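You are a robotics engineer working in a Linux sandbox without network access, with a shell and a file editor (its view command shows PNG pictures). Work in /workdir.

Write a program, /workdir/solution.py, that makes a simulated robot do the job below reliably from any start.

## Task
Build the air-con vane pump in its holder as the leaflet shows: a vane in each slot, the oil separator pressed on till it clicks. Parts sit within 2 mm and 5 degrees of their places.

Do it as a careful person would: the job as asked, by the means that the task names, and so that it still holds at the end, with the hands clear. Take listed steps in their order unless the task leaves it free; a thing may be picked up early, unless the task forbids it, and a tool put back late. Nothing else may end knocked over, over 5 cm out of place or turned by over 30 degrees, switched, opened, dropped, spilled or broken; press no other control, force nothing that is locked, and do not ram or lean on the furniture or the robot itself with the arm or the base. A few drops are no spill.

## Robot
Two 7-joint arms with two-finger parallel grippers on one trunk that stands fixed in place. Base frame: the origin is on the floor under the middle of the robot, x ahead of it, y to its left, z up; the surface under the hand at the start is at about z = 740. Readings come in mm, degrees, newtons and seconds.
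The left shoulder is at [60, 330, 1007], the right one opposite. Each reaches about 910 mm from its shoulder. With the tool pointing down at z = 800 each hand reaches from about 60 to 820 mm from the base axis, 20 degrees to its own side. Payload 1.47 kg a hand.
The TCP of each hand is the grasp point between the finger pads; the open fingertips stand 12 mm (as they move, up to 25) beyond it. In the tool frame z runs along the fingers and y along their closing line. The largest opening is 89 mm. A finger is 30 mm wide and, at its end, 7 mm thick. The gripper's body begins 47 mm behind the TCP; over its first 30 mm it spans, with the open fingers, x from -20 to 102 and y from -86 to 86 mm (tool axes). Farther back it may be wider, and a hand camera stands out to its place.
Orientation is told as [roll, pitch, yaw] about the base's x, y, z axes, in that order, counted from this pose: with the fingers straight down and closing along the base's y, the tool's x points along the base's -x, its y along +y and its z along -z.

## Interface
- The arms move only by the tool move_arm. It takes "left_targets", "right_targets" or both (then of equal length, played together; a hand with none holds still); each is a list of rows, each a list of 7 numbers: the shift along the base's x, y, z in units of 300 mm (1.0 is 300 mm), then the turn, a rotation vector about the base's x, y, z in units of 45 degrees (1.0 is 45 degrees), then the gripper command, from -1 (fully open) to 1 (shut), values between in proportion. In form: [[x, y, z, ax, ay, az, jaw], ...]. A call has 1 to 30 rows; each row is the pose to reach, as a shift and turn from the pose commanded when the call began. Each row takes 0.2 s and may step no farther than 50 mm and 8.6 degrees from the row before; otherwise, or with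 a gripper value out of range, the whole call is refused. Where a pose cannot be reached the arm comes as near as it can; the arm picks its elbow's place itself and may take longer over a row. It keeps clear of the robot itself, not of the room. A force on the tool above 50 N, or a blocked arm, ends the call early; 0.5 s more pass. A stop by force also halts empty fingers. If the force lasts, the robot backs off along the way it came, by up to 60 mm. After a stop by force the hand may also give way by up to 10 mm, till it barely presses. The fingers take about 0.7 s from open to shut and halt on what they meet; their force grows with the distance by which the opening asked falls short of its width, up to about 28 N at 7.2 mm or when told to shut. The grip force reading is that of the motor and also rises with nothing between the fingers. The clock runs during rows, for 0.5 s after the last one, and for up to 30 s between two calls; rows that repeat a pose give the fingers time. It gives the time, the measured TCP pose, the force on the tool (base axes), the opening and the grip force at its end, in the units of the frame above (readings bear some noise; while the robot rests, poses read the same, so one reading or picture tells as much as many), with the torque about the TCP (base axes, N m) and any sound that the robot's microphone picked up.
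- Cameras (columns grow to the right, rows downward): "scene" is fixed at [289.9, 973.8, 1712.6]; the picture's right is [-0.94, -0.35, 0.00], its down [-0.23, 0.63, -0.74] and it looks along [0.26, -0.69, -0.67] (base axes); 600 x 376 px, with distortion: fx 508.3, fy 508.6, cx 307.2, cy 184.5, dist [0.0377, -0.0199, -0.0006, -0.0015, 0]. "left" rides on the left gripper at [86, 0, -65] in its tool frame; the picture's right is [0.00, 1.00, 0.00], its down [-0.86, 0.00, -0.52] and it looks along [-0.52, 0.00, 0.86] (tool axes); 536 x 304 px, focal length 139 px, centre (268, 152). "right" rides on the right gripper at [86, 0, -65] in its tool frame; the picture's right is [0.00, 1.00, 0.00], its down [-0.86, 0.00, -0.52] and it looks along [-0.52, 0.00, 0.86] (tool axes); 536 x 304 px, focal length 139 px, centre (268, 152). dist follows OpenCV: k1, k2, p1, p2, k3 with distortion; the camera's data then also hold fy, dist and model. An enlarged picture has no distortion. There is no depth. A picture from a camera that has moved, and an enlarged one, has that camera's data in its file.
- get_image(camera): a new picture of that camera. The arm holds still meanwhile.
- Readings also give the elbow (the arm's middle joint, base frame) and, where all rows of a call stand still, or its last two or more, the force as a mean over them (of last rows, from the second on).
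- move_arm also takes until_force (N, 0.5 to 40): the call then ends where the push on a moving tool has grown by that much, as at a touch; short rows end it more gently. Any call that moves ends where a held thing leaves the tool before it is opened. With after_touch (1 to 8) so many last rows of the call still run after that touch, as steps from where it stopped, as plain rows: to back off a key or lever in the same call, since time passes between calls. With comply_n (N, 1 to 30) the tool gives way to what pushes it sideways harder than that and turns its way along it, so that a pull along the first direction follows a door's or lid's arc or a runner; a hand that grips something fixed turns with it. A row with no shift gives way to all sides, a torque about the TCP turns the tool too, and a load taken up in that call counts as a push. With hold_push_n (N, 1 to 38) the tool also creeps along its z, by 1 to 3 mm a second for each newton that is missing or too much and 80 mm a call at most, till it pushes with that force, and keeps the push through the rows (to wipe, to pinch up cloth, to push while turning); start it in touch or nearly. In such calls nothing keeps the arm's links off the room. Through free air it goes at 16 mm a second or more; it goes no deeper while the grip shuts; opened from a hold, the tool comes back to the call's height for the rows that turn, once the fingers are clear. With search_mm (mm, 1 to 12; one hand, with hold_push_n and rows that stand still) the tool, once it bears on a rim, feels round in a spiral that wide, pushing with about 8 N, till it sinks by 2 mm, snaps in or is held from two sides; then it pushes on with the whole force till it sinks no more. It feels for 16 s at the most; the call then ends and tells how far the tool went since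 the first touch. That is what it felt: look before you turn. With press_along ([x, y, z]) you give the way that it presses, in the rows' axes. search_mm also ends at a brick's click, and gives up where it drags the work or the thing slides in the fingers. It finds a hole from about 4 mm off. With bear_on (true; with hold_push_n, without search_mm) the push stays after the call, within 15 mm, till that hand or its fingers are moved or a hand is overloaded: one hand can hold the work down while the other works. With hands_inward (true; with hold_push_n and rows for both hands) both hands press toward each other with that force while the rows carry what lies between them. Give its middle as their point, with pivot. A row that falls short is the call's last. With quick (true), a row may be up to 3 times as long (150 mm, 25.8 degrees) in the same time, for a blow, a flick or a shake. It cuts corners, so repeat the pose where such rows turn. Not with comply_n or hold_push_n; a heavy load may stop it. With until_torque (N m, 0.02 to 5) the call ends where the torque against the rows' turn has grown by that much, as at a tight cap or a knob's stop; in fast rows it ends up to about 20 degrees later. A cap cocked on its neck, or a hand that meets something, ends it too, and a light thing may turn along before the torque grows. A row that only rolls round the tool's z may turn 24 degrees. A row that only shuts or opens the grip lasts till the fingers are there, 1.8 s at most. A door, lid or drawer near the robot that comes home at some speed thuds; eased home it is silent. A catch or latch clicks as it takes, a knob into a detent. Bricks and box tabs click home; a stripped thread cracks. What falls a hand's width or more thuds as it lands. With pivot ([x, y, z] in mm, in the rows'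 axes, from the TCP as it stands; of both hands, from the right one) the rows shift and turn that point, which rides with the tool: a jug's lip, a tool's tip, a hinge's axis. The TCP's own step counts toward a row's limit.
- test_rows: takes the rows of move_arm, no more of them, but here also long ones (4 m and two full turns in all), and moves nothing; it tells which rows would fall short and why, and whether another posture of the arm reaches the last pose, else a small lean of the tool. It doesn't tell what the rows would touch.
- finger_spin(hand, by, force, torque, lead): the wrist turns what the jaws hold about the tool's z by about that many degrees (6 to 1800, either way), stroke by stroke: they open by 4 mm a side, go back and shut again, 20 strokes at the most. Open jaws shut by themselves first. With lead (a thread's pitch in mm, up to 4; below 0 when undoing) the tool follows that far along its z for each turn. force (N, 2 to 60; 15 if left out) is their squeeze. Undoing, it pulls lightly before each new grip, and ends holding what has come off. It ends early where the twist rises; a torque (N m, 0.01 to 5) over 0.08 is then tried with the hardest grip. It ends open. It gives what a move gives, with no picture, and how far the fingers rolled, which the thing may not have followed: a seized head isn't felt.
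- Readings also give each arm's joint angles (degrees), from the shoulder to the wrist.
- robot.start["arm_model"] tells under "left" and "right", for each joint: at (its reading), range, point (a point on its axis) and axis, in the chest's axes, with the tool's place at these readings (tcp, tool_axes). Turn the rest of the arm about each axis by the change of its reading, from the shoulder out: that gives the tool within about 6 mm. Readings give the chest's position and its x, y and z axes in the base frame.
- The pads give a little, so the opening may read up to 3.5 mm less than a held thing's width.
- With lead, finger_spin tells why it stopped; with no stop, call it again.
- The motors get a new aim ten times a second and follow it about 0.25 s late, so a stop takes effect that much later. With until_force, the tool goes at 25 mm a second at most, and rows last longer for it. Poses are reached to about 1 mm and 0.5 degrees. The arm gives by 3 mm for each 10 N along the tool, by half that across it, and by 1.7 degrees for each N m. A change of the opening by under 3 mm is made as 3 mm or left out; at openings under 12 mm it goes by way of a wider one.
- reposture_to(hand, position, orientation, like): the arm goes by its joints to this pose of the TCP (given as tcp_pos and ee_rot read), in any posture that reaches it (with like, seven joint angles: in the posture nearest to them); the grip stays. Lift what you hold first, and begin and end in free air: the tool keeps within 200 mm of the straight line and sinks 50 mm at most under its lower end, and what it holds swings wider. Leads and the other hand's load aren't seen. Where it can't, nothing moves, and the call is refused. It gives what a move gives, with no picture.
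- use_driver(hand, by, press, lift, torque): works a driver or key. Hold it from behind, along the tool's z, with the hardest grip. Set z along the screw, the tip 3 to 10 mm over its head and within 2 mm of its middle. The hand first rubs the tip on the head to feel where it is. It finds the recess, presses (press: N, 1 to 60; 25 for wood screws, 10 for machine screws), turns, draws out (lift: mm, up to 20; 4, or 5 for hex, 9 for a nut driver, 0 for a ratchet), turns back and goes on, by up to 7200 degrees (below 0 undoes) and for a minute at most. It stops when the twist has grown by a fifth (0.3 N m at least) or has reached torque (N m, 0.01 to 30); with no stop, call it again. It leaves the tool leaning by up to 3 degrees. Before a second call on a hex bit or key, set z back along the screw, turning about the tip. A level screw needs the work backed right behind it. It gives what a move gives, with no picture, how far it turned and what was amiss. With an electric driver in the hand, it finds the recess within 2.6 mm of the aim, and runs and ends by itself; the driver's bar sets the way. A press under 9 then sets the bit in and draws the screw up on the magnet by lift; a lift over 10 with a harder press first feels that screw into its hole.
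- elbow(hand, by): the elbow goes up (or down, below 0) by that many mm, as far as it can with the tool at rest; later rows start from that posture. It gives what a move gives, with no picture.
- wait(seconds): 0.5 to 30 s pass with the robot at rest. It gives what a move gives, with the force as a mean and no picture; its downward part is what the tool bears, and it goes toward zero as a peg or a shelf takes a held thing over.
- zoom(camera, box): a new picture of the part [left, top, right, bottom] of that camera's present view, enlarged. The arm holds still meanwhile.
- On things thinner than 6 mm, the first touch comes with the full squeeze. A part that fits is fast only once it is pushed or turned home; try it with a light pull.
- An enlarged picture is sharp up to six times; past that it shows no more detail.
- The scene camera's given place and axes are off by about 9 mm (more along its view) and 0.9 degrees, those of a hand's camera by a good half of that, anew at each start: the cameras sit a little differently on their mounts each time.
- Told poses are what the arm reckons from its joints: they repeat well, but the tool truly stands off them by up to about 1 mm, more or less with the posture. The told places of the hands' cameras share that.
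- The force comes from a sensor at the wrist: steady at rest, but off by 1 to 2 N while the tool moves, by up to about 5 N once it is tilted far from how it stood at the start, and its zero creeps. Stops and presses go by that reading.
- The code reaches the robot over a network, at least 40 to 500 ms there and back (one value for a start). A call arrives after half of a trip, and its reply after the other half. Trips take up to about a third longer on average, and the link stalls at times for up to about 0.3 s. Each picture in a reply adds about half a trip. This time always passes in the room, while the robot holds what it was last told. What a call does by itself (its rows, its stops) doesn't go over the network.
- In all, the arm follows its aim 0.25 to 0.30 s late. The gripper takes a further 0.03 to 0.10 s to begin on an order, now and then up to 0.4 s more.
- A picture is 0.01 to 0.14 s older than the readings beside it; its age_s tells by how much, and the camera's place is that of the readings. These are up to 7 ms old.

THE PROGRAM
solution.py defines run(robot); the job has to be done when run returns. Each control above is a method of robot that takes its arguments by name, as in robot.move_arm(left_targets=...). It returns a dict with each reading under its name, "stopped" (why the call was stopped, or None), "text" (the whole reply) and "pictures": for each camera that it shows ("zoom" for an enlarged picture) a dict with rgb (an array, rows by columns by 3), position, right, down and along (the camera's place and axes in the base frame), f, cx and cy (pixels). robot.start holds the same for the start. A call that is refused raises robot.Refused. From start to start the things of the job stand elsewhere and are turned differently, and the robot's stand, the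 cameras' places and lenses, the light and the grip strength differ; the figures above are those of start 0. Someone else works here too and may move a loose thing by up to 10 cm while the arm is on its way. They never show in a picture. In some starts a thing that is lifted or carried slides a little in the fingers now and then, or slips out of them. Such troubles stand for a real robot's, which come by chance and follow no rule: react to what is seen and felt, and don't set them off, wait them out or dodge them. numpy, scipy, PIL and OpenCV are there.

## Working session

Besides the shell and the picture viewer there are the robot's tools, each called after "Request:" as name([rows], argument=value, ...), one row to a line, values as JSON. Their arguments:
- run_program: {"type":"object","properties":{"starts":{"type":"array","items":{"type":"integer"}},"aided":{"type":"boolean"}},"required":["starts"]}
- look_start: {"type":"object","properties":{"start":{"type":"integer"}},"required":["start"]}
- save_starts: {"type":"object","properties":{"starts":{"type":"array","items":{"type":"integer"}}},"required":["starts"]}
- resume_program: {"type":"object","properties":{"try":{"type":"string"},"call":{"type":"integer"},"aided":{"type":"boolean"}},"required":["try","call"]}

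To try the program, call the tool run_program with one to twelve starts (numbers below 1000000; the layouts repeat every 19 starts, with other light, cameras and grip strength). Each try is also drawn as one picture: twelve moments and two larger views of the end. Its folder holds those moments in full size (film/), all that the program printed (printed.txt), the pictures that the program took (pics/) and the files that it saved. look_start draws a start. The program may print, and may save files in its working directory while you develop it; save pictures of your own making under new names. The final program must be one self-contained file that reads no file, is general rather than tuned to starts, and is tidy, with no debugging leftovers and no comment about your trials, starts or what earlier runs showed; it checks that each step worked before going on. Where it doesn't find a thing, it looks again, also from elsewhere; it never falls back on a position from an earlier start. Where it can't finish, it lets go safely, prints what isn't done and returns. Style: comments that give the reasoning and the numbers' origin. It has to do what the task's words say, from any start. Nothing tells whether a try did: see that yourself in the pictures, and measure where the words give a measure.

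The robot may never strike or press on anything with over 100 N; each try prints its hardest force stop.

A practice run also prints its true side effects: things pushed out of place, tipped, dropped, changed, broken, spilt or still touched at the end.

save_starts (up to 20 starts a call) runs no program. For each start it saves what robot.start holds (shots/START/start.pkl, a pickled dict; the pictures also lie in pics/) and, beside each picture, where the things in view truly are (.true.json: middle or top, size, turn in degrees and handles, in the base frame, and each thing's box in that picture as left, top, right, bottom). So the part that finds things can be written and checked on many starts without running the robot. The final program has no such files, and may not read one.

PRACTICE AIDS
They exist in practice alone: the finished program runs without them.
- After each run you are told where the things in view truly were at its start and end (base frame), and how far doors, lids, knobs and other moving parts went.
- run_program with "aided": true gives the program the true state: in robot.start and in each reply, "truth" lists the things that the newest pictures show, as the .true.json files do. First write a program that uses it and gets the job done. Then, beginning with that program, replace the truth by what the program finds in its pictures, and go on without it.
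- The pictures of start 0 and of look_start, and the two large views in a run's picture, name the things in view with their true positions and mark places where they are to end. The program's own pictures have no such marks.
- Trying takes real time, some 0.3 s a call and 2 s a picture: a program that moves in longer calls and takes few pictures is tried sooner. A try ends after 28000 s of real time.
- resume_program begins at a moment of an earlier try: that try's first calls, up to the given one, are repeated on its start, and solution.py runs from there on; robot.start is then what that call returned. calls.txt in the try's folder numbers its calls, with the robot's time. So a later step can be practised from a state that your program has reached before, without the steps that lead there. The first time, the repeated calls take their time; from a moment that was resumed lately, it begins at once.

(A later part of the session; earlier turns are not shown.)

Request:
run_program(starts=[187,188,189,190,191,192,193,194,195,196])

```text
start 187: the program ran to its end; ended at 1474 s after 750 calls; force stops 0; side effects: none; picture: runs/055_start187/film.png
truly, at the start (base frame, mm): dowel pin middle [527.0, 205.0, 779.0], turned -90.0 degrees; dowel pin middle [582.0, 205.0, 779.0], turned -90.0 degrees; oval-bore cylinder middle [497.0, 341.0, 770.0], turned -151.0 degrees; slotted rotor middle [494.0, -12.0, 799.0], turned 91.0 degrees; sliding vane middle [547.0, -10.0, 770.0], turned -90.0 degrees; sliding vane middle [547.0, -48.0, 770.0], turned -90.0 degrees; sliding vane middle [547.0, -86.0, 770.0], turned -90.0 degrees; sliding vane middle [547.0, -124.0, 770.0], turned -90.0 degrees; sliding vane middle [547.0, -162.0, 770.0],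 turned -90.0 degrees; compressor rear plate middle [465.0, -181.0, 763.0], turned 14.0 degrees; oil separator middle [654.0, -41.0, 770.0], turned 170.0 degrees; compressor front head middle [597.0, 90.0, 776.0], turned -90.0 degrees; red work board middle [627.0, 90.0, 766.0], turned -90.0 degrees
truly, at the end (base frame, mm): dowel pin middle [559.0, 91.0, 816.0], turned -105.0 degrees; dowel pin middle [635.0, 91.0, 816.0], turned -104.0 degrees; oval-bore cylinder middle [597.0, 91.0, 816.0], turned -90.0 degrees; slotted rotor middle [597.0, 91.0, 805.0], turned 127.0 degrees; sliding vane middle [607.0, 105.0, 816.0], turned -126.0 degrees; sliding vane middle [597.0, 71.0, 816.0], turned -89.0 degrees; sliding vane middle [614.0, 85.0, 816.0], turned 162.0 degrees; compressor rear plate middle [597.0, 91.0, 847.0], turned -90.0 degrees; oil separator middle [597.0, 91.0, 864.0], turned -175.0 degrees; yellow patch lead middle [556.0, 840.0, 742.0]
The pump is built.

start 188: the program ran to its end; ended at 1049 s after 639 calls; force stops 0; side effects: none; picture: runs/055_start188/film.png
truly, at the start (base frame, mm): dowel pin middle [527.0, 205.0, 779.0], turned -90.0 degrees; dowel pin middle [582.0, 205.0, 779.0], turned -90.0 degrees; oval-bore cylinder middle [566.0, 341.0, 770.0], turned 66.0 degrees; slotted rotor middle [648.0, 186.0, 799.0], turned -11.0 degrees; sliding vane middle [547.0, -10.0, 770.0], turned -90.0 degrees; sliding vane middle [547.0, -48.0, 770.0], turned -90.0 degrees; sliding vane middle [547.0, -86.0, 770.0], turned -90.0 degrees; sliding vane middle [547.0, -124.0, 770.0], turned -90.0 degrees; sliding vane middle [547.0, -162.0, 770.0], turned -90.0 degrees; compressor rear plate middle [648.0,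 -195.0, 763.0], turned 52.0 degrees; oil separator middle [401.0, 48.0, 757.0], turned 149.0 degrees; compressor front head middle [597.0, 90.0, 776.0], turned -90.0 degrees; red work board middle [627.0, 90.0, 766.0], turned -90.0 degrees
truly, at the end (base frame, mm): dowel pin middle [635.0, 90.0, 816.0], turned -90.0 degrees; oval-bore cylinder middle [597.0, 90.0, 816.0], turned 91.0 degrees; slotted rotor middle [597.0, 90.0, 805.0], turned -21.0 degrees; sliding vane middle [608.0, 103.0, 816.0], turned -128.0 degrees; sliding vane middle [588.0, 104.0, 816.0], turned -56.0 degrees; sliding vane middle [580.0, 85.0, 816.0], turned 16.0 degrees; sliding vane middle [596.0, 73.0, 816.0], turned -92.0 degrees; sliding vane middle [613.0, 84.0, 816.0], turned -21.0 degrees; compressor rear plate middle [597.0, 90.0, 847.0], turned 91.0 degrees; oil separator middle [597.0, 90.0, 864.0], turned -77.0 degrees; yellow patch lead middle [555.0, 840.0, 742.0]
The pump is built.

start 189: the program ran to its end; ended at 948 s after 602 calls; force stops 0; side effects: none; picture: runs/055_start189/film.png
truly, at the start (base frame, mm): dowel pin middle [582.0, 55.0, 779.0], turned -90.0 degrees; oval-bore cylinder middle [700.0, 160.0, 770.0], turned 122.0 degrees; slotted rotor middle [637.0, 45.0, 799.0], turned -165.0 degrees; sliding vane middle [547.0, -160.0, 770.0], turned -90.0 degrees; sliding vane middle [547.0, -198.0, 770.0], turned -90.0 degrees; sliding vane middle [547.0, -236.0, 770.0], turned -90.0 degrees; sliding vane middle [547.0, -274.0, 770.0], turned -90.0 degrees; sliding vane middle [547.0, -312.0, 770.0], turned -90.0 degrees; compressor rear plate middle [723.0, -211.0, 765.0], turned -88.0 degrees; oil separator middle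 [595.0, -285.0, 770.0], turned 157.0 degrees; compressor front head middle [597.0, -60.0, 776.0], turned -90.0 degrees; red work board middle [627.0, -60.0, 766.0], turned -90.0 degrees
truly, at the end (base frame, mm): dowel pin middle [635.0, -60.0, 816.0], turned -119.0 degrees; oval-bore cylinder middle [597.0, -60.0, 816.0], turned 90.0 degrees; slotted rotor middle [597.0, -60.0, 805.0], turned -163.0 degrees; sliding vane middle [607.0, -46.0, 816.0], turned -127.0 degrees; sliding vane middle [587.0, -46.0, 816.0], turned -55.0 degrees; sliding vane middle [580.0, -65.0, 816.0], turned -163.0 degrees; sliding vane middle [596.0, -77.0, 816.0], turned -90.0 degrees; sliding vane middle [613.0, -65.0, 816.0], turned -19.0 degrees; compressor rear plate middle [597.0, -60.0, 847.0], turned -91.0 degrees; oil separator middle [597.0, -60.0, 864.0], turned 172.0 degrees; yellow patch lead middle [555.0, 690.0, 742.0]; yellow banana plug middle [688.0, 664.0, 746.0], turned 90.0 degrees; yellow banana plug middle [688.0, 716.0, 746.0], turned 90.0 degrees
The pump is built.

start 190: the program ran to its end; ended at 1002 s after 545 calls; force stops 0; side effects: none; picture: runs/055_start190/film.png
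truly, at the start (base frame, mm): dowel pin middle [577.0, 205.0, 779.0], turned -90.0 degrees; dowel pin middle [632.0, 205.0, 779.0], turned -90.0 degrees; oval-bore cylinder middle [702.0, 347.0, 770.0], turned -40.0 degrees; slotted rotor middle [511.0, 214.0, 787.0], turned -9.0 degrees; sliding vane middle [597.0, -10.0, 770.0], turned -90.0 degrees; sliding vane middle [597.0, -48.0, 770.0], turned -90.0 degrees; sliding vane middle [597.0, -86.0, 770.0], turned -90.0 degrees; sliding vane middle [597.0, -124.0, 770.0], turned -90.0 degrees; sliding vane middle [597.0, -162.0, 770.0], turned -90.0 degrees; compressor rear plate middle [768.0, -51.0, 765.0], turned 105.0 degrees; oil separator middle [772.0, -159.0, 770.0], turned -172.0 degrees; compressor front head middle [647.0, 90.0, 776.0], turned -90.0 degrees; red work board middle [677.0, 90.0, 766.0], turned -90.0 degrees
truly, at the end (base frame, mm): dowel pin middle [686.0, 90.0, 816.0], turned -106.0 degrees; oval-bore cylinder middle [648.0, 90.0, 816.0], turned -90.0 degrees; slotted rotor middle [648.0, 90.0, 805.0], turned -19.0 degrees; sliding vane middle [658.0, 104.0, 816.0], turned -127.0 degrees; sliding vane middle [638.0, 104.0, 816.0], turned -55.0 degrees; sliding vane middle [631.0, 85.0, 816.0], turned 17.0 degrees; sliding vane middle [647.0, 73.0, 816.0], turned 88.0 degrees; sliding vane middle [665.0, 84.0, 816.0], turned -18.0 degrees; compressor rear plate middle [648.0, 90.0, 847.0], turned 90.0 degrees; oil separator middle [648.0, 90.0, 864.0], turned -157.0 degrees; yellow patch lead middle [606.0, 840.0, 742.0]
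The pump is built.

start 191: the program ran to its end; ended at 1000 s after 633 calls; force stops 0; side effects: none; picture: runs/055_start191/film.png
truly, at the start (base frame, mm): dowel pin middle [627.0, 205.0, 779.0], turned -90.0 degrees; dowel pin middle [682.0, 205.0, 779.0], turned -90.0 degrees; oval-bore cylinder middle [735.0, 358.0, 770.0], turned 78.0 degrees; slotted rotor middle [844.0, 243.0, 799.0], turned 30.0 degrees; sliding vane middle [647.0, -10.0, 770.0], turned -90.0 degrees; sliding vane middle [647.0, -48.0, 770.0], turned -90.0 degrees; sliding vane middle [647.0, -86.0, 770.0], turned -90.0 degrees; sliding vane middle [647.0, -124.0, 770.0], turned -90.0 degrees; sliding vane middle [647.0, -162.0, 770.0], turned -90.0 degrees; compressor rear plate middle [819.0, -8.0, 765.0], turned -149.0 degrees; oil separator middle [614.0, -252.0, 758.0], turned 45.0 degrees
truly, at the end (base frame, mm): dowel pin middle [659.0, 90.0, 816.0], turned -76.0 degrees; dowel pin middle [735.0, 91.0, 816.0], turned -89.0 degrees; oval-bore cylinder middle [697.0, 91.0, 816.0], turned 91.0 degrees; sliding vane middle [707.0, 104.0, 816.0], turned -126.0 degrees; sliding vane middle [687.0, 105.0, 816.0], turned -55.0 degrees; sliding vane middle [680.0, 85.0, 816.0], turned 17.0 degrees; sliding vane middle [697.0, 73.0, 816.0], turned -91.0 degrees; sliding vane middle [713.0, 85.0, 816.0], turned -19.0 degrees; compressor rear plate middle [697.0, 91.0, 847.0], turned -89.0 degrees; oil separator middle [697.0, 91.0, 864.0], turned 78.0 degrees
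The pump is built.

start 192: the program ran to its end; ended at 1326 s after 655 calls; force stops 0; side effects: none; picture: runs/055_start192/film.png
truly, at the start (base frame, mm): dowel pin middle [527.0, 205.0, 779.0], turned -90.0 degrees; dowel pin middle [582.0, 205.0, 779.0], turned -90.0 degrees; oval-bore cylinder middle [469.0, 128.0, 768.0], turned 27.0 degrees; slotted rotor middle [747.0, 177.0, 799.0], turned -129.0 degrees; sliding vane middle [547.0, -10.0, 770.0], turned -90.0 degrees; sliding vane middle [547.0, -48.0, 770.0], turned -90.0 degrees; sliding vane middle [547.0, -86.0, 770.0], turned -90.0 degrees; sliding vane middle [547.0, -124.0, 770.0], turned -90.0 degrees; sliding vane middle [547.0, -162.0, 770.0], turned -90.0 degrees; compressor rear plate middle [474.0, -192.0, 763.0], turned 173.0 degrees; oil separator middle [666.0, -200.0, 765.0], turned 28.0 degrees; compressor front head middle [597.0, 90.0, 776.0], turned -90.0 degrees; red work board middle [627.0, 90.0, 766.0], turned -90.0 degrees
truly, at the end (base frame, mm): dowel pin middle [636.0, 91.0, 816.0], turned -104.0 degrees; oval-bore cylinder middle [598.0, 91.0, 816.0], turned 91.0 degrees; slotted rotor middle [598.0, 91.0, 805.0], turned -161.0 degrees; compressor rear plate middle [597.0, 91.0, 847.0], turned -89.0 degrees; oil separator middle [597.0, 91.0, 864.0], turned 121.0 degrees; yellow patch lead middle [555.0, 840.0, 742.0]
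The pump is built.

start 193: the program ran to its end; ended at 1027 s after 550 calls; force stops 0; side effects: none; picture: runs/055_start193/film.png
truly, at the start (base frame, mm): dowel pin middle [577.0, 155.0, 779.0], turned -90.0 degrees; dowel pin middle [632.0, 155.0, 779.0], turned -90.0 degrees; oval-bore cylinder middle [647.0, 245.0, 770.0], turned 168.0 degrees; slotted rotor middle [782.0, 142.0, 799.0], turned -144.0 degrees; sliding vane middle [597.0, -60.0, 770.0], turned -90.0 degrees; sliding vane middle [597.0, -98.0, 770.0], turned -90.0 degrees; sliding vane middle [597.0, -136.0, 770.0], turned -90.0 degrees; sliding vane middle [597.0, -174.0, 770.0], turned -90.0 degrees; sliding vane middle [597.0, -212.0, 770.0], turned -90.0 degrees; compressor rear plate middle [524.0, -123.0, 764.0], turned -167.0 degrees; oil separator middle [617.0, -275.0, 758.0], turned -49.0 degrees; compressor front head middle [647.0, 40.0, 776.0], turned -90.0 degrees; red work board middle [677.0, 40.0, 766.0], turned -90.0 degrees
truly, at the end (base frame, mm): dowel pin middle [685.0, 40.0, 816.0], turned -106.0 degrees; oval-bore cylinder middle [647.0, 40.0, 816.0], turned 89.0 degrees; slotted rotor middle [647.0, 40.0, 805.0], turned -164.0 degrees; sliding vane middle [663.0, 34.0, 816.0], turned -20.0 degrees; sliding vane middle [658.0, 54.0, 816.0], turned -128.0 degrees; sliding vane middle [636.0, 57.0, 816.0], turned -56.0 degrees; sliding vane middle [631.0, 36.0, 816.0], turned -164.0 degrees; sliding vane middle [647.0, 23.0, 816.0], turned -93.0 degrees; compressor rear plate middle [647.0, 40.0, 847.0], turned -91.0 degrees; oil separator middle [647.0, 40.0, 864.0], turned -51.0 degrees; yellow patch lead middle [605.0, 790.0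, 742.0]
The pump is built.

start 194: the program ran to its end; ended at 991 s after 565 calls; force stops 0; side effects: none; picture: runs/055_start194/film.png
truly, at the start (base frame, mm): dowel pin middle [627.0, 205.0, 779.0], turned -90.0 degrees; dowel pin middle [682.0, 205.0, 779.0], turned -90.0 degrees; oval-bore cylinder middle [556.0, 34.0, 766.0], turned -137.0 degrees; slotted rotor middle [564.0, 267.0, 787.0], turned -141.0 degrees; sliding vane middle [647.0, -10.0, 770.0], turned -90.0 degrees; sliding vane middle [647.0, -48.0, 770.0], turned -90.0 degrees; sliding vane middle [647.0, -86.0, 770.0], turned -90.0 degrees; sliding vane middle [647.0, -124.0, 770.0], turned -90.0 degrees; sliding vane middle [647.0, -162.0, 770.0], turned -90.0 degrees; compressor rear plate middle [730.0, -77.0, 765.0], turned -66.0 degrees; oil separator middle [645.0, -212.0, 758.0], turned -56.0 degrees; compressor front head middle [697.0, 90.0, 776.0], turned -90.0 degrees; red work board middle [727.0, 90.0, 766.0], turned -90.0 degrees
truly, at the end (base frame, mm): dowel pin middle [659.0, 91.0, 816.0], turned -75.0 degrees; dowel pin middle [735.0, 91.0, 816.0], turned -105.0 degrees; oval-bore cylinder middle [697.0, 91.0, 816.0], turned -90.0 degrees; slotted rotor middle [697.0, 91.0, 805.0], turned 53.0 degrees; sliding vane middle [708.0, 106.0, 816.0], turned -127.0 degrees; sliding vane middle [696.0, 74.0, 816.0], turned -91.0 degrees; sliding vane middle [713.0, 85.0, 816.0], turned -19.0 degrees; compressor rear plate middle [697.0, 91.0, 847.0], turned -90.0 degrees; oil separator middle [697.0, 91.0, 864.0], turned -86.0 degrees
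The pump is built.

start 195: the program ran to its end; ended at 881 s after 529 calls; force stops 0; side effects: none; picture: runs/055_start195/film.png
truly, at the start (base frame, mm): dowel pin middle [577.0, 105.0, 779.0], turned -90.0 degrees; dowel pin middle [632.0, 105.0, 779.0], turned -90.0 degrees; oval-bore cylinder middle [776.0, 234.0, 770.0], turned 91.0 degrees; slotted rotor middle [510.0, 83.0, 787.0], turned 116.0 degrees; sliding vane middle [597.0, -110.0, 770.0], turned -90.0 degrees; sliding vane middle [597.0, -148.0, 770.0], turned -90.0 degrees; sliding vane middle [597.0, -186.0, 770.0], turned -90.0 degrees; sliding vane middle [597.0, -224.0, 770.0], turned -90.0 degrees; sliding vane middle [597.0, -262.0, 770.0], turned -90.0 degrees; compressor rear plate middle [546.0, -341.0, 753.0], turned -73.0 degrees; oil separator middle [552.0, -210.0, 770.0], turned 132.0 degrees; compressor front head middle [647.0, -10.0, 776.0], turned -90.0 degrees; red work board middle [677.0, -10.0, 766.0], turned -90.0 degrees
truly, at the end (base frame, mm): dowel pin middle [684.0, -10.0, 816.0], turned -90.0 degrees; oval-bore cylinder middle [646.0, -10.0, 816.0], turned 90.0 degrees; slotted rotor middle [646.0, -10.0, 805.0], turned 125.0 degrees; sliding vane middle [656.0, 4.0, 816.0], turned -126.0 degrees; sliding vane middle [635.0, 6.0, 816.0], turned -55.0 degrees; sliding vane middle [630.0, -15.0, 816.0], turned 17.0 degrees; sliding vane middle [646.0, -27.0, 816.0], turned -91.0 degrees; sliding vane middle [663.0, -15.0, 816.0], turned -18.0 degrees; compressor rear plate middle [646.0, -9.0, 847.0], turned -90.0 degrees; oil separator middle [646.0, -9.0, 864.0], turned 148.0 degrees; yellow patch lead middle [605.0, 740.0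, 742.0]; yellow banana plug middle [738.0, 714.0, 746.0], turned 90.0 degrees
The pump is built.

start 196: the program ran to its end; ended at 809 s after 538 calls; force stops 0; side effects: none; picture: runs/055_start196/film.png
truly, at the start (base frame, mm): dowel pin middle [527.0, 205.0, 779.0], turned -90.0 degrees; dowel pin middle [582.0, 205.0, 779.0], turned -90.0 degrees; oval-bore cylinder middle [496.0, 299.0, 770.0], turned -49.0 degrees; slotted rotor middle [709.0, 284.0, 799.0], turned -107.0 degrees; sliding vane middle [547.0, -10.0, 770.0], turned -90.0 degrees; sliding vane middle [547.0, -48.0, 770.0], turned -90.0 degrees; sliding vane middle [547.0, -86.0, 770.0], turned -90.0 degrees; sliding vane middle [547.0, -124.0, 770.0], turned -90.0 degrees; sliding vane middle [547.0, -162.0, 770.0], turned -90.0 degrees; compressor rear plate middle [637.0, -110.0, 765.0], turned -36.0 degrees; oil separator middle [722.0, 169.0, 770.0], turned 50.0 degrees; compressor front head middle [597.0, 90.0, 776.0], turned -90.0 degrees; red work board middle [627.0, 90.0, 766.0], turned -90.0 degrees
truly, at the end (base frame, mm): dowel pin middle [635.0, 90.0, 816.0], turned -91.0 degrees; oval-bore cylinder middle [597.0, 91.0, 816.0], turned -91.0 degrees; slotted rotor middle [597.0, 91.0, 805.0], turned -91.0 degrees; sliding vane middle [587.0, 105.0, 816.0], turned -55.0 degrees; sliding vane middle [579.0, 86.0, 816.0], turned 16.0 degrees; sliding vane middle [596.0, 73.0, 816.0], turned -91.0 degrees; sliding vane middle [614.0, 85.0, 816.0], turned -19.0 degrees; compressor rear plate middle [597.0, 91.0, 847.0], turned -91.0 degrees; oil separator middle [597.0, 91.0, 864.0], turned 49.0 degrees; yellow patch lead middle [555.0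, 840.0, 742.0]
The pump is built.
```

```bash
cd /workdir; md5sum solution.py dev/final_v12.py; ls runs | tail -15; ls runs/055* | head -40
```

```text
869d88592e89dd830da2195ddbbe3951  solution.py
869d88592e89dd830da2195ddbbe3951  dev/final_v12.py
052_start184
052_start185
052_start186
053_start180
054_start180
055_start187
055_start188
055_start189
055_start190
055_start191
055_start192
055_start193
055_start194
055_start195
055_start196
runs/055_start187:
calls.txt
film
film.png
pics
printed.txt
solution.py

runs/055_start188:
calls.txt
film
film.png
pics
printed.txt
solution.py

runs/055_start189:
calls.txt
film
film.png
pics
printed.txt
solution.py

runs/055_start190:
calls.txt
film
film.png
pics
printed.txt
solution.py

runs/055_start191:
calls.txt
film
film.png
pics
printed.txt
solution.py
```

```bash
cd /workdir; grep -n "def seat_vane" -A110 src/g_job.py
```

```text
316:    def seat_vane(self, arm):
317-        """Slides the vane to the inner end of its slot. That it stops there shows that it is in. The
318-        last step is taken back, as a vane that is let go under that push can spring out again."""
319-        before, inward = arm.force, -self.place_of(arm.held)[:3, 0]
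320-        for _ in range(3):
321-            arm.straight(shifted(arm.aim, 1.2 * inward))
322-            note("inward", (arm.force - before) @ inward)
323-            if (before - arm.force) @ inward > 1.3:
324-                arm.straight(shifted(arm.aim, -1.4 * inward))
325-                note("eased", (arm.force - before) @ inward)
326-                return True
327-        return False
328-
329-    def drop_vane(self, arm):
330-        """Lets the vane slide home. It is as black as its slot, so the fingers feel whether it has
331-        gone: they then shut on nothing."""
332-        vane = arm.held
333-        for _ in range(3):
334-            arm.held = None
335-            arm.open_to(opening(arm.width))
336-            arm.open_to(0)
337-            note("dropped", arm.gap)
338-            if arm.gap < 2:
339-                return True
340-            arm.held = vane
341-            arm.straight(shifted(arm.aim, self.place_of(vane)[:3, 0]))
342-        return False
343-
344-    def let_go(self, arm):
345-        arm.open_to(opening(arm.width))
346-        arm.held = None
347-        arm.straight(raised(arm.aim, HOVER), step=12)
348-        arm.open_to(WIDEST)
349-
350-    # In the pump
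351-
352-    def inspect(self, arm, part):
353-        """Looks at a part in the pump, from where the hand is. Tells whether it is home."""
354-        shape = part.shape
355-        view = arm.look(np.vstack([part.points(), self.head.points()]), 6)
356-        self.see_pump(view)
357-        goal = turned_like(shape, self.place_of(part), part.pose)
358-        others = self.things(but=part)
359-        heights = [raised(goal, height) for height in np.arange(0, PLACES[shape][1] + 1, 1.5)]
360-        part.pose = scan([view], shape, heights, 0, others, "all")[0][1]
361-        part.pose, share = refine([view], [part], [0.2, 0.2, 1, 0.3, 0.3, 2 * bool(shape.period)], others)
362-        note("inspect", part.name, difference(part.pose, goal), share)
363-        if share < 0.35:
364-            raise Lost(f"the {part.name} isn't in its place")
365-        return self.offset(part)[1] < PROUD[shape]
366-
367-    def press_home(self, part):
368-        """Presses on the part's top with the shut fingertips, as it would slide in a grip. They also
369-        feel its height. Gives the hand that did it."""
370-        shape = part.shape
371-        top = part.shape.solids[-1].top * UP
372-        place = apply(self.place_of(part), top)
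373-        found = self.planner(part).for_pressing(place)
374-        if found is None:
375-            raise Trouble(f"no hand gets on top of the {part.name}")
376-        arm, tool = found
377-        self.engage(arm)
378-        self.travel(arm, raised(tool, 40))
379-        self.see_pump(arm.look(self.head.points(), 14))
380-        tool = shifted(tool, apply(self.place_of(part), top) - place)
381-        arm.open_to(0)
382-        arm.settle(raised(tool, PLACES[shape][1] + 4))
383-        if arm.feel(tool[2, 3] - 5, 3):
384-            raise Lost(f"the {part.name} isn't under the fingertips")
385-        heights = [arm.tool[2, 3] - tool[2, 3]]
386-        note("touch", difference(arm.tool, tool))
387-
388-        def home():
389-            heights.append(arm.tool[2, 3] - tool[2, 3])
390-            if shape is SEPARATOR:
391-                return self.left.heard_click or self.right.heard_click
392-            # A pin may stick for a while 3 mm short of its end, which comes after 5.5 to 7.5 mm.
393-            return heights[-1] < 2.5 and heights[-2] - heights[-1] < 0.4 and heights[0] - heights[-1] > 5.2
394-
395-        # The arm knows the height of its fingertips only to 2 mm.
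396-        pressed = arm.press(tool, home) or (shape is not SEPARATOR and heights[-1] < 2.5)
397-        note("pressed", np.array(heights), pressed)
398-        arm.straight(raised(tool, 40))
399-        arm.open_to(WIDEST)
400-        part.pose = raised(turned_like(shape, self.place_of(part), part.pose), 0 if pressed else heights[-1])
401-        if not pressed:
402-            raise Trouble(f"the {part.name} doesn't go home")
403-        return arm
404-
405-    def straighten(self, pin):
406-        """A seated pin can lean by several degrees, and then misses its hole in the cylinder. The
407-        flat pads set it upright along their closing line, so it is squeezed twice, crosswise.
408-        The head turns in its round holder under 1 N at the pin, so the fingers shut where the pin
409-        belongs with the head square on the board: the last squeeze leaves it that way."""
410-        pin.pose = self.place_of(pin)
411-        found = self.planner(pin).for_straightening()
412-        if found is None:
413-            raise Trouble(f"no hand gets round the {pin.name}")
414-        arm, both = found
415-        self.engage(arm)
416-        for grasp in both:
417-            self.travel(arm, raised(pin.pose @ grasp, HOVER))
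418-            arm.open_to(30)
419-            self.see_pump(arm.look(self.head.points(), 14))
420-            square = pose(self.head.pose[:3, 3], self.site[:3, :3])
421-            tool = square @ inverse(self.head.pose) @ self.place_of(pin) @ grasp
422-            if not arm.straight(tool, step=5, until_force=3):
423-                raise Trouble(f"the fingers met something on their way to the {pin.name}")
424-            arm.settle(tool)
425-            arm.open_to(0)
426-            arm.rest()
```

```bash
cd /workdir; sed -n 1,316p src/g_job.py
```

```text
# ------------------------------------------------------------------------------------------------
# The job
# ------------------------------------------------------------------------------------------------

# Heights of the parts' undersides over the head's top, and how far above that each first engages.
PLACES = {PIN: (-9, 9), CYLINDER: (0, 45), ROTOR: (-40, 40), VANE: (0, 36), PLATE: (36, 18), SEPARATOR: (48, 14)}
# Within this height over its place a part is past all rims and may be let go. The press fits grip
# before they are home: a pin from 6.6 mm on, the separator in its last 2 mm.
GUIDED = {PIN: 8.0, CYLINDER: 30.0, ROTOR: 30.0, VANE: 1.5, PLATE: 7.0, SEPARATOR: 4.5}
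# A part that looks this much too high isn't home.
PROUD = {CYLINDER: 2.5, ROTOR: 2.5, VANE: 6.0, PLATE: 2.0}
PRESSABLE = (PIN, PLATE, SEPARATOR)
# How often a part is tried, and how often it is looked for in vain, before it is given up.
ATTEMPTS, SEARCHES = 20, 3
# Where a part that meets a rim is tried next: shifts along the tool's x and y, and a turn. The
# steps are about as large as the arm's own error, which the chamfers then take up.
PECKS = [(0, 0, 0), (1.3, 0, 0), (-1.3, 0, 0), (0, 1, 0), (0, -1, 0), (0, 0, 2.5), (0, 0, -2.5)]


class Job(Bench):
    def place_of(self, part):
        frame = self.head.pose @ pose([0, 0, PLACES[part.shape][0]])
        if part.shape is PIN:
            return frame @ pose([*PIN_HOLES[self.pins.index(part)], 0])
        if part.shape is ROTOR:
            # One slot points along the bore's long axis, as in the leaflet.
            return frame @ spun(-90)
        if part.shape is VANE:
            # Against the slot's inner end a vane is 17 mm from the axis; the bore leaves it 1.4 mm or more.
            return self.rotor.pose @ spun(SLOT_ANGLES[self.vanes.index(part)]) @ pose([17.8, 0, 40])
        return frame

    def goals(self, part):
        """The poses in which the part counts as in its place."""
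        period = 180 if part.shape is VANE else part.shape.period or 15
        return [self.place_of(part) @ spun(angle) for angle in range(0, 360, period)]

    def offset(self, part):
        """How far the part's underside is beside its place, and how far over it."""
        x, y, z = apply(inverse(self.place_of(part)), part.pose[:3, 3])
        return np.hypot(x, y), z

    def in_pump(self, part):
        """Whether the part needs no new grip: it is in its place, or a press will bring it there."""
        beside, over = self.offset(part)
        limits = GUIDED if part.shape in PRESSABLE else PROUD
        return beside < 3 and over < limits[part.shape] and tilt_of(part.pose) < 6

    def planner(self, part):
        return Planner(self.arms, part, self.obstacles(), self.level(), self.failed)

    # Taking

    def fetch(self, part):
        """Gets the part into a hand. Gives that hand, and whether it came by way of the other one."""
        if part not in self.in_holders:
            self.look_at(part)
        planner, plan = self.planner(part), None
        if tilt_of(part.pose) < (35 if part.shape in SIDE_GRIPS else 70):
            # A part that no grasp brings to its place is taken anyway, and then set down nearer.
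            plan = planner.for_upright(self.goals(part)) or planner.for_upright([part.pose])
        elif part.shape in SIDE_GRIPS:
            plan = planner.for_lying()
        if plan is None:
            if part not in self.in_holders:
                self.drag(part)
            raise Trouble(f"no hand can take the {part.name} as it lies")
        note("plan", part.name, plan.arm.side, plan.grasp[:3, 3], 180 - tilt_of(plan.grasp), plan.early, plan.width)
        tool = part.pose @ plan.grasp
        try:
            self.take(part, plan)
            return (self.hand_over(plan.arm), True) if plan.goal is None else (plan.arm, False)
        except Trouble:
            self.failed.append((plan.arm, tool))
            raise

    def drag(self, part):
        """Draws a lying part that the fingers don't get round into the open, under their shut tips."""
        found = self.planner(part).for_dragging()
        if found is None:
            return
        arm, tool, shift = found
        note("drag", arm.side, 180 - tilt_of(tool), shift)
        self.engage(arm)
        arm.open_to(0)
        # The fingers come in by the way that they go out, as the part may lie under the head's rim.
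        back = skimming(tool)
        outside = shifted(tool, shift + back)
        self.travel(arm, outside)
        if arm.straight(shifted(tool, back), step=5, until_force=5):
            arm.straight(shifted(tool, -0.4 * back), step=4, until_force=3)
        note("on it", difference(arm.tool, tool))
        if abs(arm.tool[2, 3] - tool[2, 3]) < 2.8:
            arm.straight(shifted(arm.aim, shift), step=3, hold_push_n=4, press_along=[0, 0, -1])
            note("dragged", difference(arm.tool, tool), arm.force)
            arm.aim, part.pose = arm.tool, shifted(part.pose, shift)
        for frame in (shifted(arm.aim, back), outside, raised(outside, HOVER)):
            arm.straight(frame)

    def take(self, part, plan):
        """Looks once more from just over the part, as someone may have moved it; grips and lifts it."""
        arm, lying = plan.arm, plan.goal is None
        self.engage(arm)
        arm.open_to(WIDEST)
        before, middle, tool = part.pose, part.middle(), part.pose @ plan.grasp
        way = way_out(tool) if lying else part.pose[:3, 2]
        for height in np.arange(HOVER, 140, 15):
            hover = shifted(tool, height * way)
            if clearance(gripper(hover, WIDEST), self.obstacles()) > 8:
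                break
        self.travel(arm, hover)
        self.measure(part, arm.look(part.points(), 10))
        part.pose = turned_like(part.shape, part.pose, before)
        if length(part.middle() - middle) > 5 or length(difference(part.pose, before)[3:]) > (14 if lying else 6):
            raise Trouble(f"the {part.name} has moved")
        arm.open_to(opening(plan.width))
        if lying:
            # The picture gives place and heading; the height is felt, as a thin part leaves no room for error.
            turn = wrapped(bearing(part.pose[:3, 2]) - bearing(before[:3, 2]))
            tool = nudged(tool, np.r_[(part.middle() - middle) * [1, 1, 0], turn * UP], apply(inverse(tool), middle))
            arm.straight(shifted(tool, (22 + plan.width / 2) * way))
            arm.straight(shifted(tool, -2 * way), step=4, until_force=3)
            if arm.tool[2, 3] > tool[2, 3] + 3:
                raise Trouble(f"the fingers met something on their way to the {part.name}")
            self.grip(arm, part, inverse(arm.tool) @ part.pose, plan.width)
        else:
            self.close_in(part, plan)
        self.in_holders.discard(part)
        arm.straight(shifted(arm.aim, 20 * way), step=5)
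        note("lifted", arm.gap, arm.force)
        arm.check_grip()

    def close_in(self, part, plan):
        """Brings the fingers in along the part's axis, and grips."""
        arm, tool = plan.arm, part.pose @ plan.grasp
        arm.straight(part.pose @ raised(plan.grasp, 25))
        if not arm.straight(tool, step=5, until_force=5):
            raise Trouble(f"the fingers met something on their way to the {part.name}")
        arm.settle(tool)
        self.grip(arm, part, inverse(plan.grasp), plan.width)

    def grip(self, arm, part, grasp, width):
        """Shuts the fingers; the opening tells whether they have the part."""
        arm.open_to(0)
        arm.rest()
        note("gripped", part.name, arm.gap, width, arm.force)
        # The pads give, so the opening reads up to 3.5 mm under the width.
        if not max(width - 3.6, 2) < arm.gap < width + 3:
            missed = Lost if arm.gap < 2 else Trouble
            arm.open_to(opening(width))
            raise missed(f"the fingers didn't shut on the {part.name}")
        arm.held, arm.grasp, arm.width = part, grasp, arm.gap

    def hand_over(self, giver):
        """Passes a part that was taken lying to the other hand, which takes it as if it stood."""
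        part, taker = giver.held, self.other(giver)
        shape = part.shape
        if shape in SMALL and inverse(giver.grasp)[2, 3] > shape.middle[2]:
            giver.grasp, part.pose = end_for_end(shape, giver.grasp), end_for_end(shape, part.pose)
        # Over the free table before the board, where both arms are half stretched.
        point = np.array([500, 20 + self.site[1, 3] / 2, self.level() + 50])
        found = self.planner(part).for_passing(giver, taker, self.goals(part), point)
        if found is None:
            raise Trouble(f"the {part.name} can't change hands as it is held")
        plan, meeting = found
        note("passing", plan.grasp[:3, 3], 180 - tilt_of(plan.grasp), tilt_of(meeting), 180 - tilt_of(meeting @ inverse(giver.grasp)))
        self.travel(giver, meeting @ inverse(giver.grasp))
        self.engage(taker)
        taker.open_to(WIDEST)
        self.travel(taker, part.pose @ raised(plan.grasp, 110))
        # Two pictures from different distances tell how far off the part is.
        views = [taker.look(part.points(), 16)]
        taker.straight(part.pose @ raised(plan.grasp, 45))
        views.append(taker.look(part.points(), 14))
        before, hand = part.pose, [gripper(giver.tool, giver.gap)]
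        # Of a thin part that shows only its edge between the fingers, a slide can't be seen.
        edge_on = shape in SMALL and abs(giver.tool[:3, 1] @ taker.tool[:3, 1]) > 0.7
        self.find_in_fingers(giver, views, hand, play=2.0, freedom=0.1 if edge_on else 1.0)
        part.pose = best_turn(views, shape, part.pose, hand)
        part.pose, share = refine(views, [part], [1, 1, 1, 2, 2, 2], hand)
        note("offered", (difference(part.pose, before).reshape(2, 3) @ giver.tool[:3, :3]).ravel(), share)
        # The grasp stays as it was planned, whichever way the part turned out to be rolled.
        roll = 0 if shape is VANE else bearing(part.pose[:3, :3].T @ before[:3, 0])
        plan.grasp = spun(roll) @ plan.grasp
        if share < 0.3 or clearance(gripper(part.pose @ plan.grasp, opening(plan.width)), hand) < 0.5:
            raise Trouble(f"the {part.name} has shifted in the fingers")
        taker.open_to(opening(plan.width))
        self.close_in(part, plan)
        giver.held = None
        giver.open_to(opening(giver.width))
        self.back_off(giver, 70)
        self.park(giver)
        taker.check_grip()
        return taker

    def back_off(self, arm, distance):
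        arm.straight(shifted(arm.aim, -distance * arm.aim[:3, 2]), step=12)

    def set_down(self, arm):
        """Lays what the hand holds on a free spot of the table, upright if it is held that way."""
        part = arm.held
        upright = tilt_of(arm.grasp) > 115 and tilt_of(part.pose) < 60
        axes = rot(swing(part.pose[:3, 2], UP) if upright else swing(arm.tool[:3, 2], -UP)) @ part.pose[:3, :3]
        others = self.things(but=part)
        options = []
        for x, y, yaw in itertools.product((-185, -250), range(-200, 201, 50), range(0, 360, 30)):
            spot = apply(self.site, [x, y, TABLE_Z])
            frame = laid_down(part.shape, rot([0, 0, yaw]) @ axes, spot, spot[2])
            tool = frame @ inverse(arm.grasp)
            free = min(length((thing.middle() - spot)[:2]) - thing.shape.size for thing in others)
            # Both hands reach best about 500 mm ahead of the trunk.
            aside = length(spot[:2] - [500, 50 * arm.sign])
            turning = abs(arm.wrist_turn(tool) - arm.joints[6] - 180)
            options.append((arm.strain(tool) + 0.5 * max(100 - free, 0) + 0.03 * (aside + turning), tool))
        tool = min(options, key=lambda option: option[0])[1]
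        self.engage(arm)
        self.travel(arm, raised(tool, 15))
        arm.feel(tool[2, 3] - 10, 3 + max(-arm.force[2], 0))
        self.let_go(arm)

    # Carrying

    def find_in_fingers(self, arm, views, others, play=0.5, freedom=1.0):
        """Fits the held part anew. With full freedom it may have slid 12 mm along the pads and pivoted
        30 degrees between them; across them it has only so much play. Gives the confirmed share."""
        part, axes = arm.held, arm.tool[:3, :3]
        shape, pivot = part.shape, apply(inverse(arm.grasp), [0, 0, fingertip(arm.gap) - 8])
        frames = [nudged(arm.tool @ arm.grasp, np.r_[aside * axes[:, 1], pitch * axes[:, 1]], pivot)
                  for pitch in freedom * np.arange(-30, 31, 3) for aside in ([0] if play < 1 else [-play, 0, play])]
        sigma = [4 * freedom, play, 4 * freedom, 0.3 + play, 6 * freedom, 2 * bool(shape.period) + play * (play > 1)]
        fits = [refine(views, [Thing("", shape, frame)], sigma, others, axes=axes)
                for _, frame in scan(views, shape, frames, 12 * freedom, others, "all", plane=axes.T[::2])[:4]]
        part.pose, share = max(fits, key=lambda fit: fit[1])
        return share

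    def check_hold(self, arm, doubt):
        """Measures the part in the fingers."""
        part = arm.held
        view = arm.look(part.points(), 12)
        arm.check_grip()
        shape, expected, axes = part.shape, part.pose, arm.tool[:3, :3]
        others = self.things(but=part)
        kept, share = refine([view], [part], [0.8, 0.5, 0.25, 0.4, 0.5, 2 * bool(shape.period)], others, axes=axes)
        part.pose = kept
        note("in hand", (difference(part.pose, expected).reshape(2, 3) @ axes).ravel(), share, arm.gap, arm.force)
        if shape in SMALL:
            # The hand's camera lies in the plane in which these slide. It shows whether both ends
            # are still in place; where they have gone takes a view from the side.
            edges = visible_edges(view, part, others)
            edges = edges[np.abs(edges[:, 3:] @ part.pose[:3, :3].T @ axes[:, 1]) > 0.7]
            ends = [confirmed(view, part.pose, edges[(edges[:, 2] > shape.middle[2]) == top]) for top in (False, True)]
            note("ends", np.array(ends))
            if doubt or min(ends) < 0.25 or length(difference(kept, expected)[:3]) > 1.3:
                self.find_in_fingers(arm, [view, self.side_view(arm)], others)
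                note("slid", (difference(part.pose, expected).reshape(2, 3) @ axes).ravel())
        else:
            moved_share = self.find_in_fingers(arm, [view], others)
            note("free", (difference(part.pose, expected).reshape(2, 3) @ axes).ravel(), moved_share)
            if moved_share < share + 0.06:
                part.pose = kept
        arm.grasp = inverse(arm.tool) @ part.pose
        # The cylinder hangs beside the fingers, and tips unless they reach 12 mm down its wall.
        if shape is CYLINDER and apply(inverse(arm.grasp), [0, 0, fingertip(arm.gap)])[2] > 36 - 12:
            raise Trouble("the cylinder has slid down in the fingers")

    def plan_held(self, arm):
        part, turn = arm.held, arm.joints[6] + 180
        plan = self.planner(part).for_held(arm, inverse(arm.grasp), arm.width, self.goals(part), turn, 0.2)[1]
        if plan is None:
            raise Trouble(f"the {part.name} can't be put in as it is held")
        return plan

    def put(self, arm, doubt):
        """Brings the held part over its place and lowers it by feel. Tells whether it went in; if
        not, it is still held. With doubt, its place in the fingers is measured from two sides."""
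        part = arm.held
        shape, entry = part.shape, PLACES[part.shape][1]
        plan = self.plan_held(arm)
        hover = raised(plan.goal, entry + 14) @ plan.grasp
        # Beside the pump, the part shows against the board and doesn't hide the pump.
        shifts = ([-75, 0, 0], [-40, 90, 0], [-40, -90, 0], [0, 105, 0], [0, -105, 0], [0, 0, 0])
        asides = [shifted(hover, hover[:3, :3] @ shift * [1, 1, 0] + 15 * UP) for shift in shifts]
        self.travel(arm, max(asides, key=arm.reaches))
        self.check_hold(arm, doubt)
        if shape in (CYLINDER, PLATE):
            self.see_pump(arm.look(self.head.points(), 25))
        plan = self.plan_held(arm)
        self.travel(arm, raised(plan.goal, entry + 14) @ plan.grasp)
        if shape not in (CYLINDER, PLATE):
            self.see_pump(arm.look(self.head.points(), 14))
        goal = turned_like(shape, self.place_of(part), plan.goal)
        across = (goal @ plan.grasp)[:3, 1]
        for along, aside, turn in PECKS if doubt else PECKS[:1]:
            arm.check_grip()
            tool = nudged(goal, np.r_[along * np.cross(across, -UP) + aside * across, turn * UP]) @ plan.grasp
            arm.settle(raised(tool, entry + 3))
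            # The weight that the pump takes over counts as a push.
            weight = max(-arm.force[2], 0)
            for force in (6, 9, 12):
                arm.feel(tool[2, 3] + (plan.early or -3), force + weight)
                short = arm.tool[2, 3] - tool[2, 3] - plan.early
                note("down", difference(arm.tool, tool), arm.force, "short", short)
                # A part that is past the rim may rub a little; one that bears on it isn't forced.
                if shape is PIN or not 1.5 < short < entry - plan.early - 2.5:
                    break
            arm.check_grip()
            if short < GUIDED[shape] and (shape is not VANE or self.seat_vane(arm) and self.drop_vane(arm)):
                self.let_go(arm)
                part.pose = goal
                return True
            arm.straight(raised(tool, entry + 4), step=8)
        return False

    def seat_vane(self, arm):
```

```bash
cd /workdir; sed -n 426,760p src/g_job.py
```

```text
            arm.rest()
            note("squeezed", arm.gap, arm.force, difference(arm.tool, tool))
            there = arm.gap > 3
            arm.open_to(opening(arm.gap))
            arm.straight(raised(tool, HOVER), step=12)
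            if not there:
                raise Trouble(f"the {pin.name} isn't in its hole")
        move_all([self.head, *self.fitted], square)
        pin.pose = self.place_of(pin)
        arm.open_to(WIDEST)

    def check_seat(self, arm, part):
        """A pin is home where it sinks no more, the separator when it has clicked, a vane when it
        has left the fingers; the other parts are looked at."""
        shape = part.shape
        if shape in (PIN, SEPARATOR) or (shape is PLATE and not self.inspect(arm, part)):
            arm = self.press_home(part)
        if shape is PIN:
            self.straighten(part)
        elif shape in (CYLINDER, ROTOR, PLATE) and not self.inspect(arm, part):
            raise Trouble(f"the {part.name} stands proud")

    # The order of work

    def free_hands(self):
        """Draws empty hands back from the work, then sets down what is still held."""
        for arm in sorted(self.arms, key=lambda arm: bool(arm.held)):
            if arm.held:
                self.set_down(arm)
            elif not arm.parked:
                self.back_off(arm, 30)

    def relocate(self, part):
        """Looks for a part that was lost, and tells whether it is found. It may have fallen into its
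        place or back into its holder, where it would be taken for a piece of these."""
        if part.pose is None:
            self.search()
            return part.pose is not None
        last, over_place = part.pose, self.offset(part)[0] < 25
        guesses = [(self.place_of(part), False)] if over_place and part.shape is not VANE else []
        if part in self.holders:
            guesses += [(self.holders[part].pose, in_holder) for in_holder in (False, True)]
        for part.pose, in_holder in guesses:
            self.in_holders = self.in_holders | {part} if in_holder else self.in_holders - {part}
            try:
                self.look_at(part)
                return True
            except Lost:
                continue
        self.in_holders.discard(part)
        part.pose = None
        # First come the places under its way: where it was last thought to be, and round its holder.
        ends = [last[:3, 3]] + [frame[:3, 3] for frame, in_holder in guesses if in_holder]
        near, far = [], []
        for points in self.hideouts(part):
            beside = min(length((point - end)[:2]) for point in points for end in ends)
            (near if beside < 20 else far).append(partial(self.look_round, part, points))
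        for search in (partial(self.search, [last[:3, 3] * [1, 1, 0] + TABLE_HEIGHT * UP]), *near, self.search, *far):
            search()
            if part.pose is not None:
                return True
        # A vane in its slot looks much like the empty slot; a pin is felt for.
        fallen_in = over_place and part.shape in SMALL
        part.pose = self.place_of(part) if fallen_in else last
        return fallen_in

    def fit(self, part):
        """Takes step after step, each chosen from what was last seen and felt, till the part sits."""
        lost, pushed_pins, self.failed, searches = False, False, [], SEARCHES
        for arm in self.arms:
            arm.heard_click = False
        for self.setbacks in range(ATTEMPTS):
            try:
                if self.setbacks:
                    self.free_hands()
                if (lost or part.pose is None) and not self.relocate(part):
                    searches -= 1
                    if not searches:
                        break
                    raise Lost(f"the {part.name} isn't to be seen")
                lost = False
                if self.in_pump(part):
                    arm = self.go_to_see(part.middle(), 170)
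                else:
                    # A cylinder that didn't go on may have pushed the pins aside. They are set upright
                    # again once it is out of the fingers' way.
                    if pushed_pins and self.offset(part)[0] > 130:
                        for pin in self.pins:
                            self.straighten(pin)
                        pushed_pins = False
                    arm, doubt = self.fetch(part)
                    pushed_pins = part is self.cylinder
                    if not (self.put(arm, doubt) or self.put(arm, True)):
                        raise Trouble(f"the {part.name} doesn't go in")
                self.check_seat(arm, part)
                self.fitted.append(part)
                return
            except (Trouble, self.robot.Refused) as trouble:
                note("TROUBLE", trouble)
                lost |= isinstance(trouble, Lost)
        raise Trouble(f"the {part.name} couldn't be fitted")

    def build(self):
        self.find_board()
        self.head.pose = self.site
        for arm in self.arms:
            self.calibrate(arm)
        self.lay_out()
        self.search()
        for part in self.parts:
            self.fit(part)

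    def clear_away(self):
        """Leaves nothing in the hands, and the hands beside the work."""
        for _ in range(3):
            try:
                if any(arm.held for arm in self.arms):
                    self.free_hands()
                for arm in sorted(self.arms, key=lambda arm: arm.parked):
                    self.park(arm)
                return
            except (Trouble, self.robot.Refused) as trouble:
                print(f"Setback: {trouble}.")


def run(robot):
    job = Job(robot)
    try:
        job.build()
    except Exception as trouble:
        # Whatever ends the work, the hands still have to let go and withdraw.
        note(__import__("traceback").format_exc())
        print(f"Stopped: {trouble}.")
    job.clear_away()
    missing = [part.name for part in job.parts if part not in job.fitted]
    print(f"Not fitted: {', '.join(missing)}." if missing else "The pump is built.")
```

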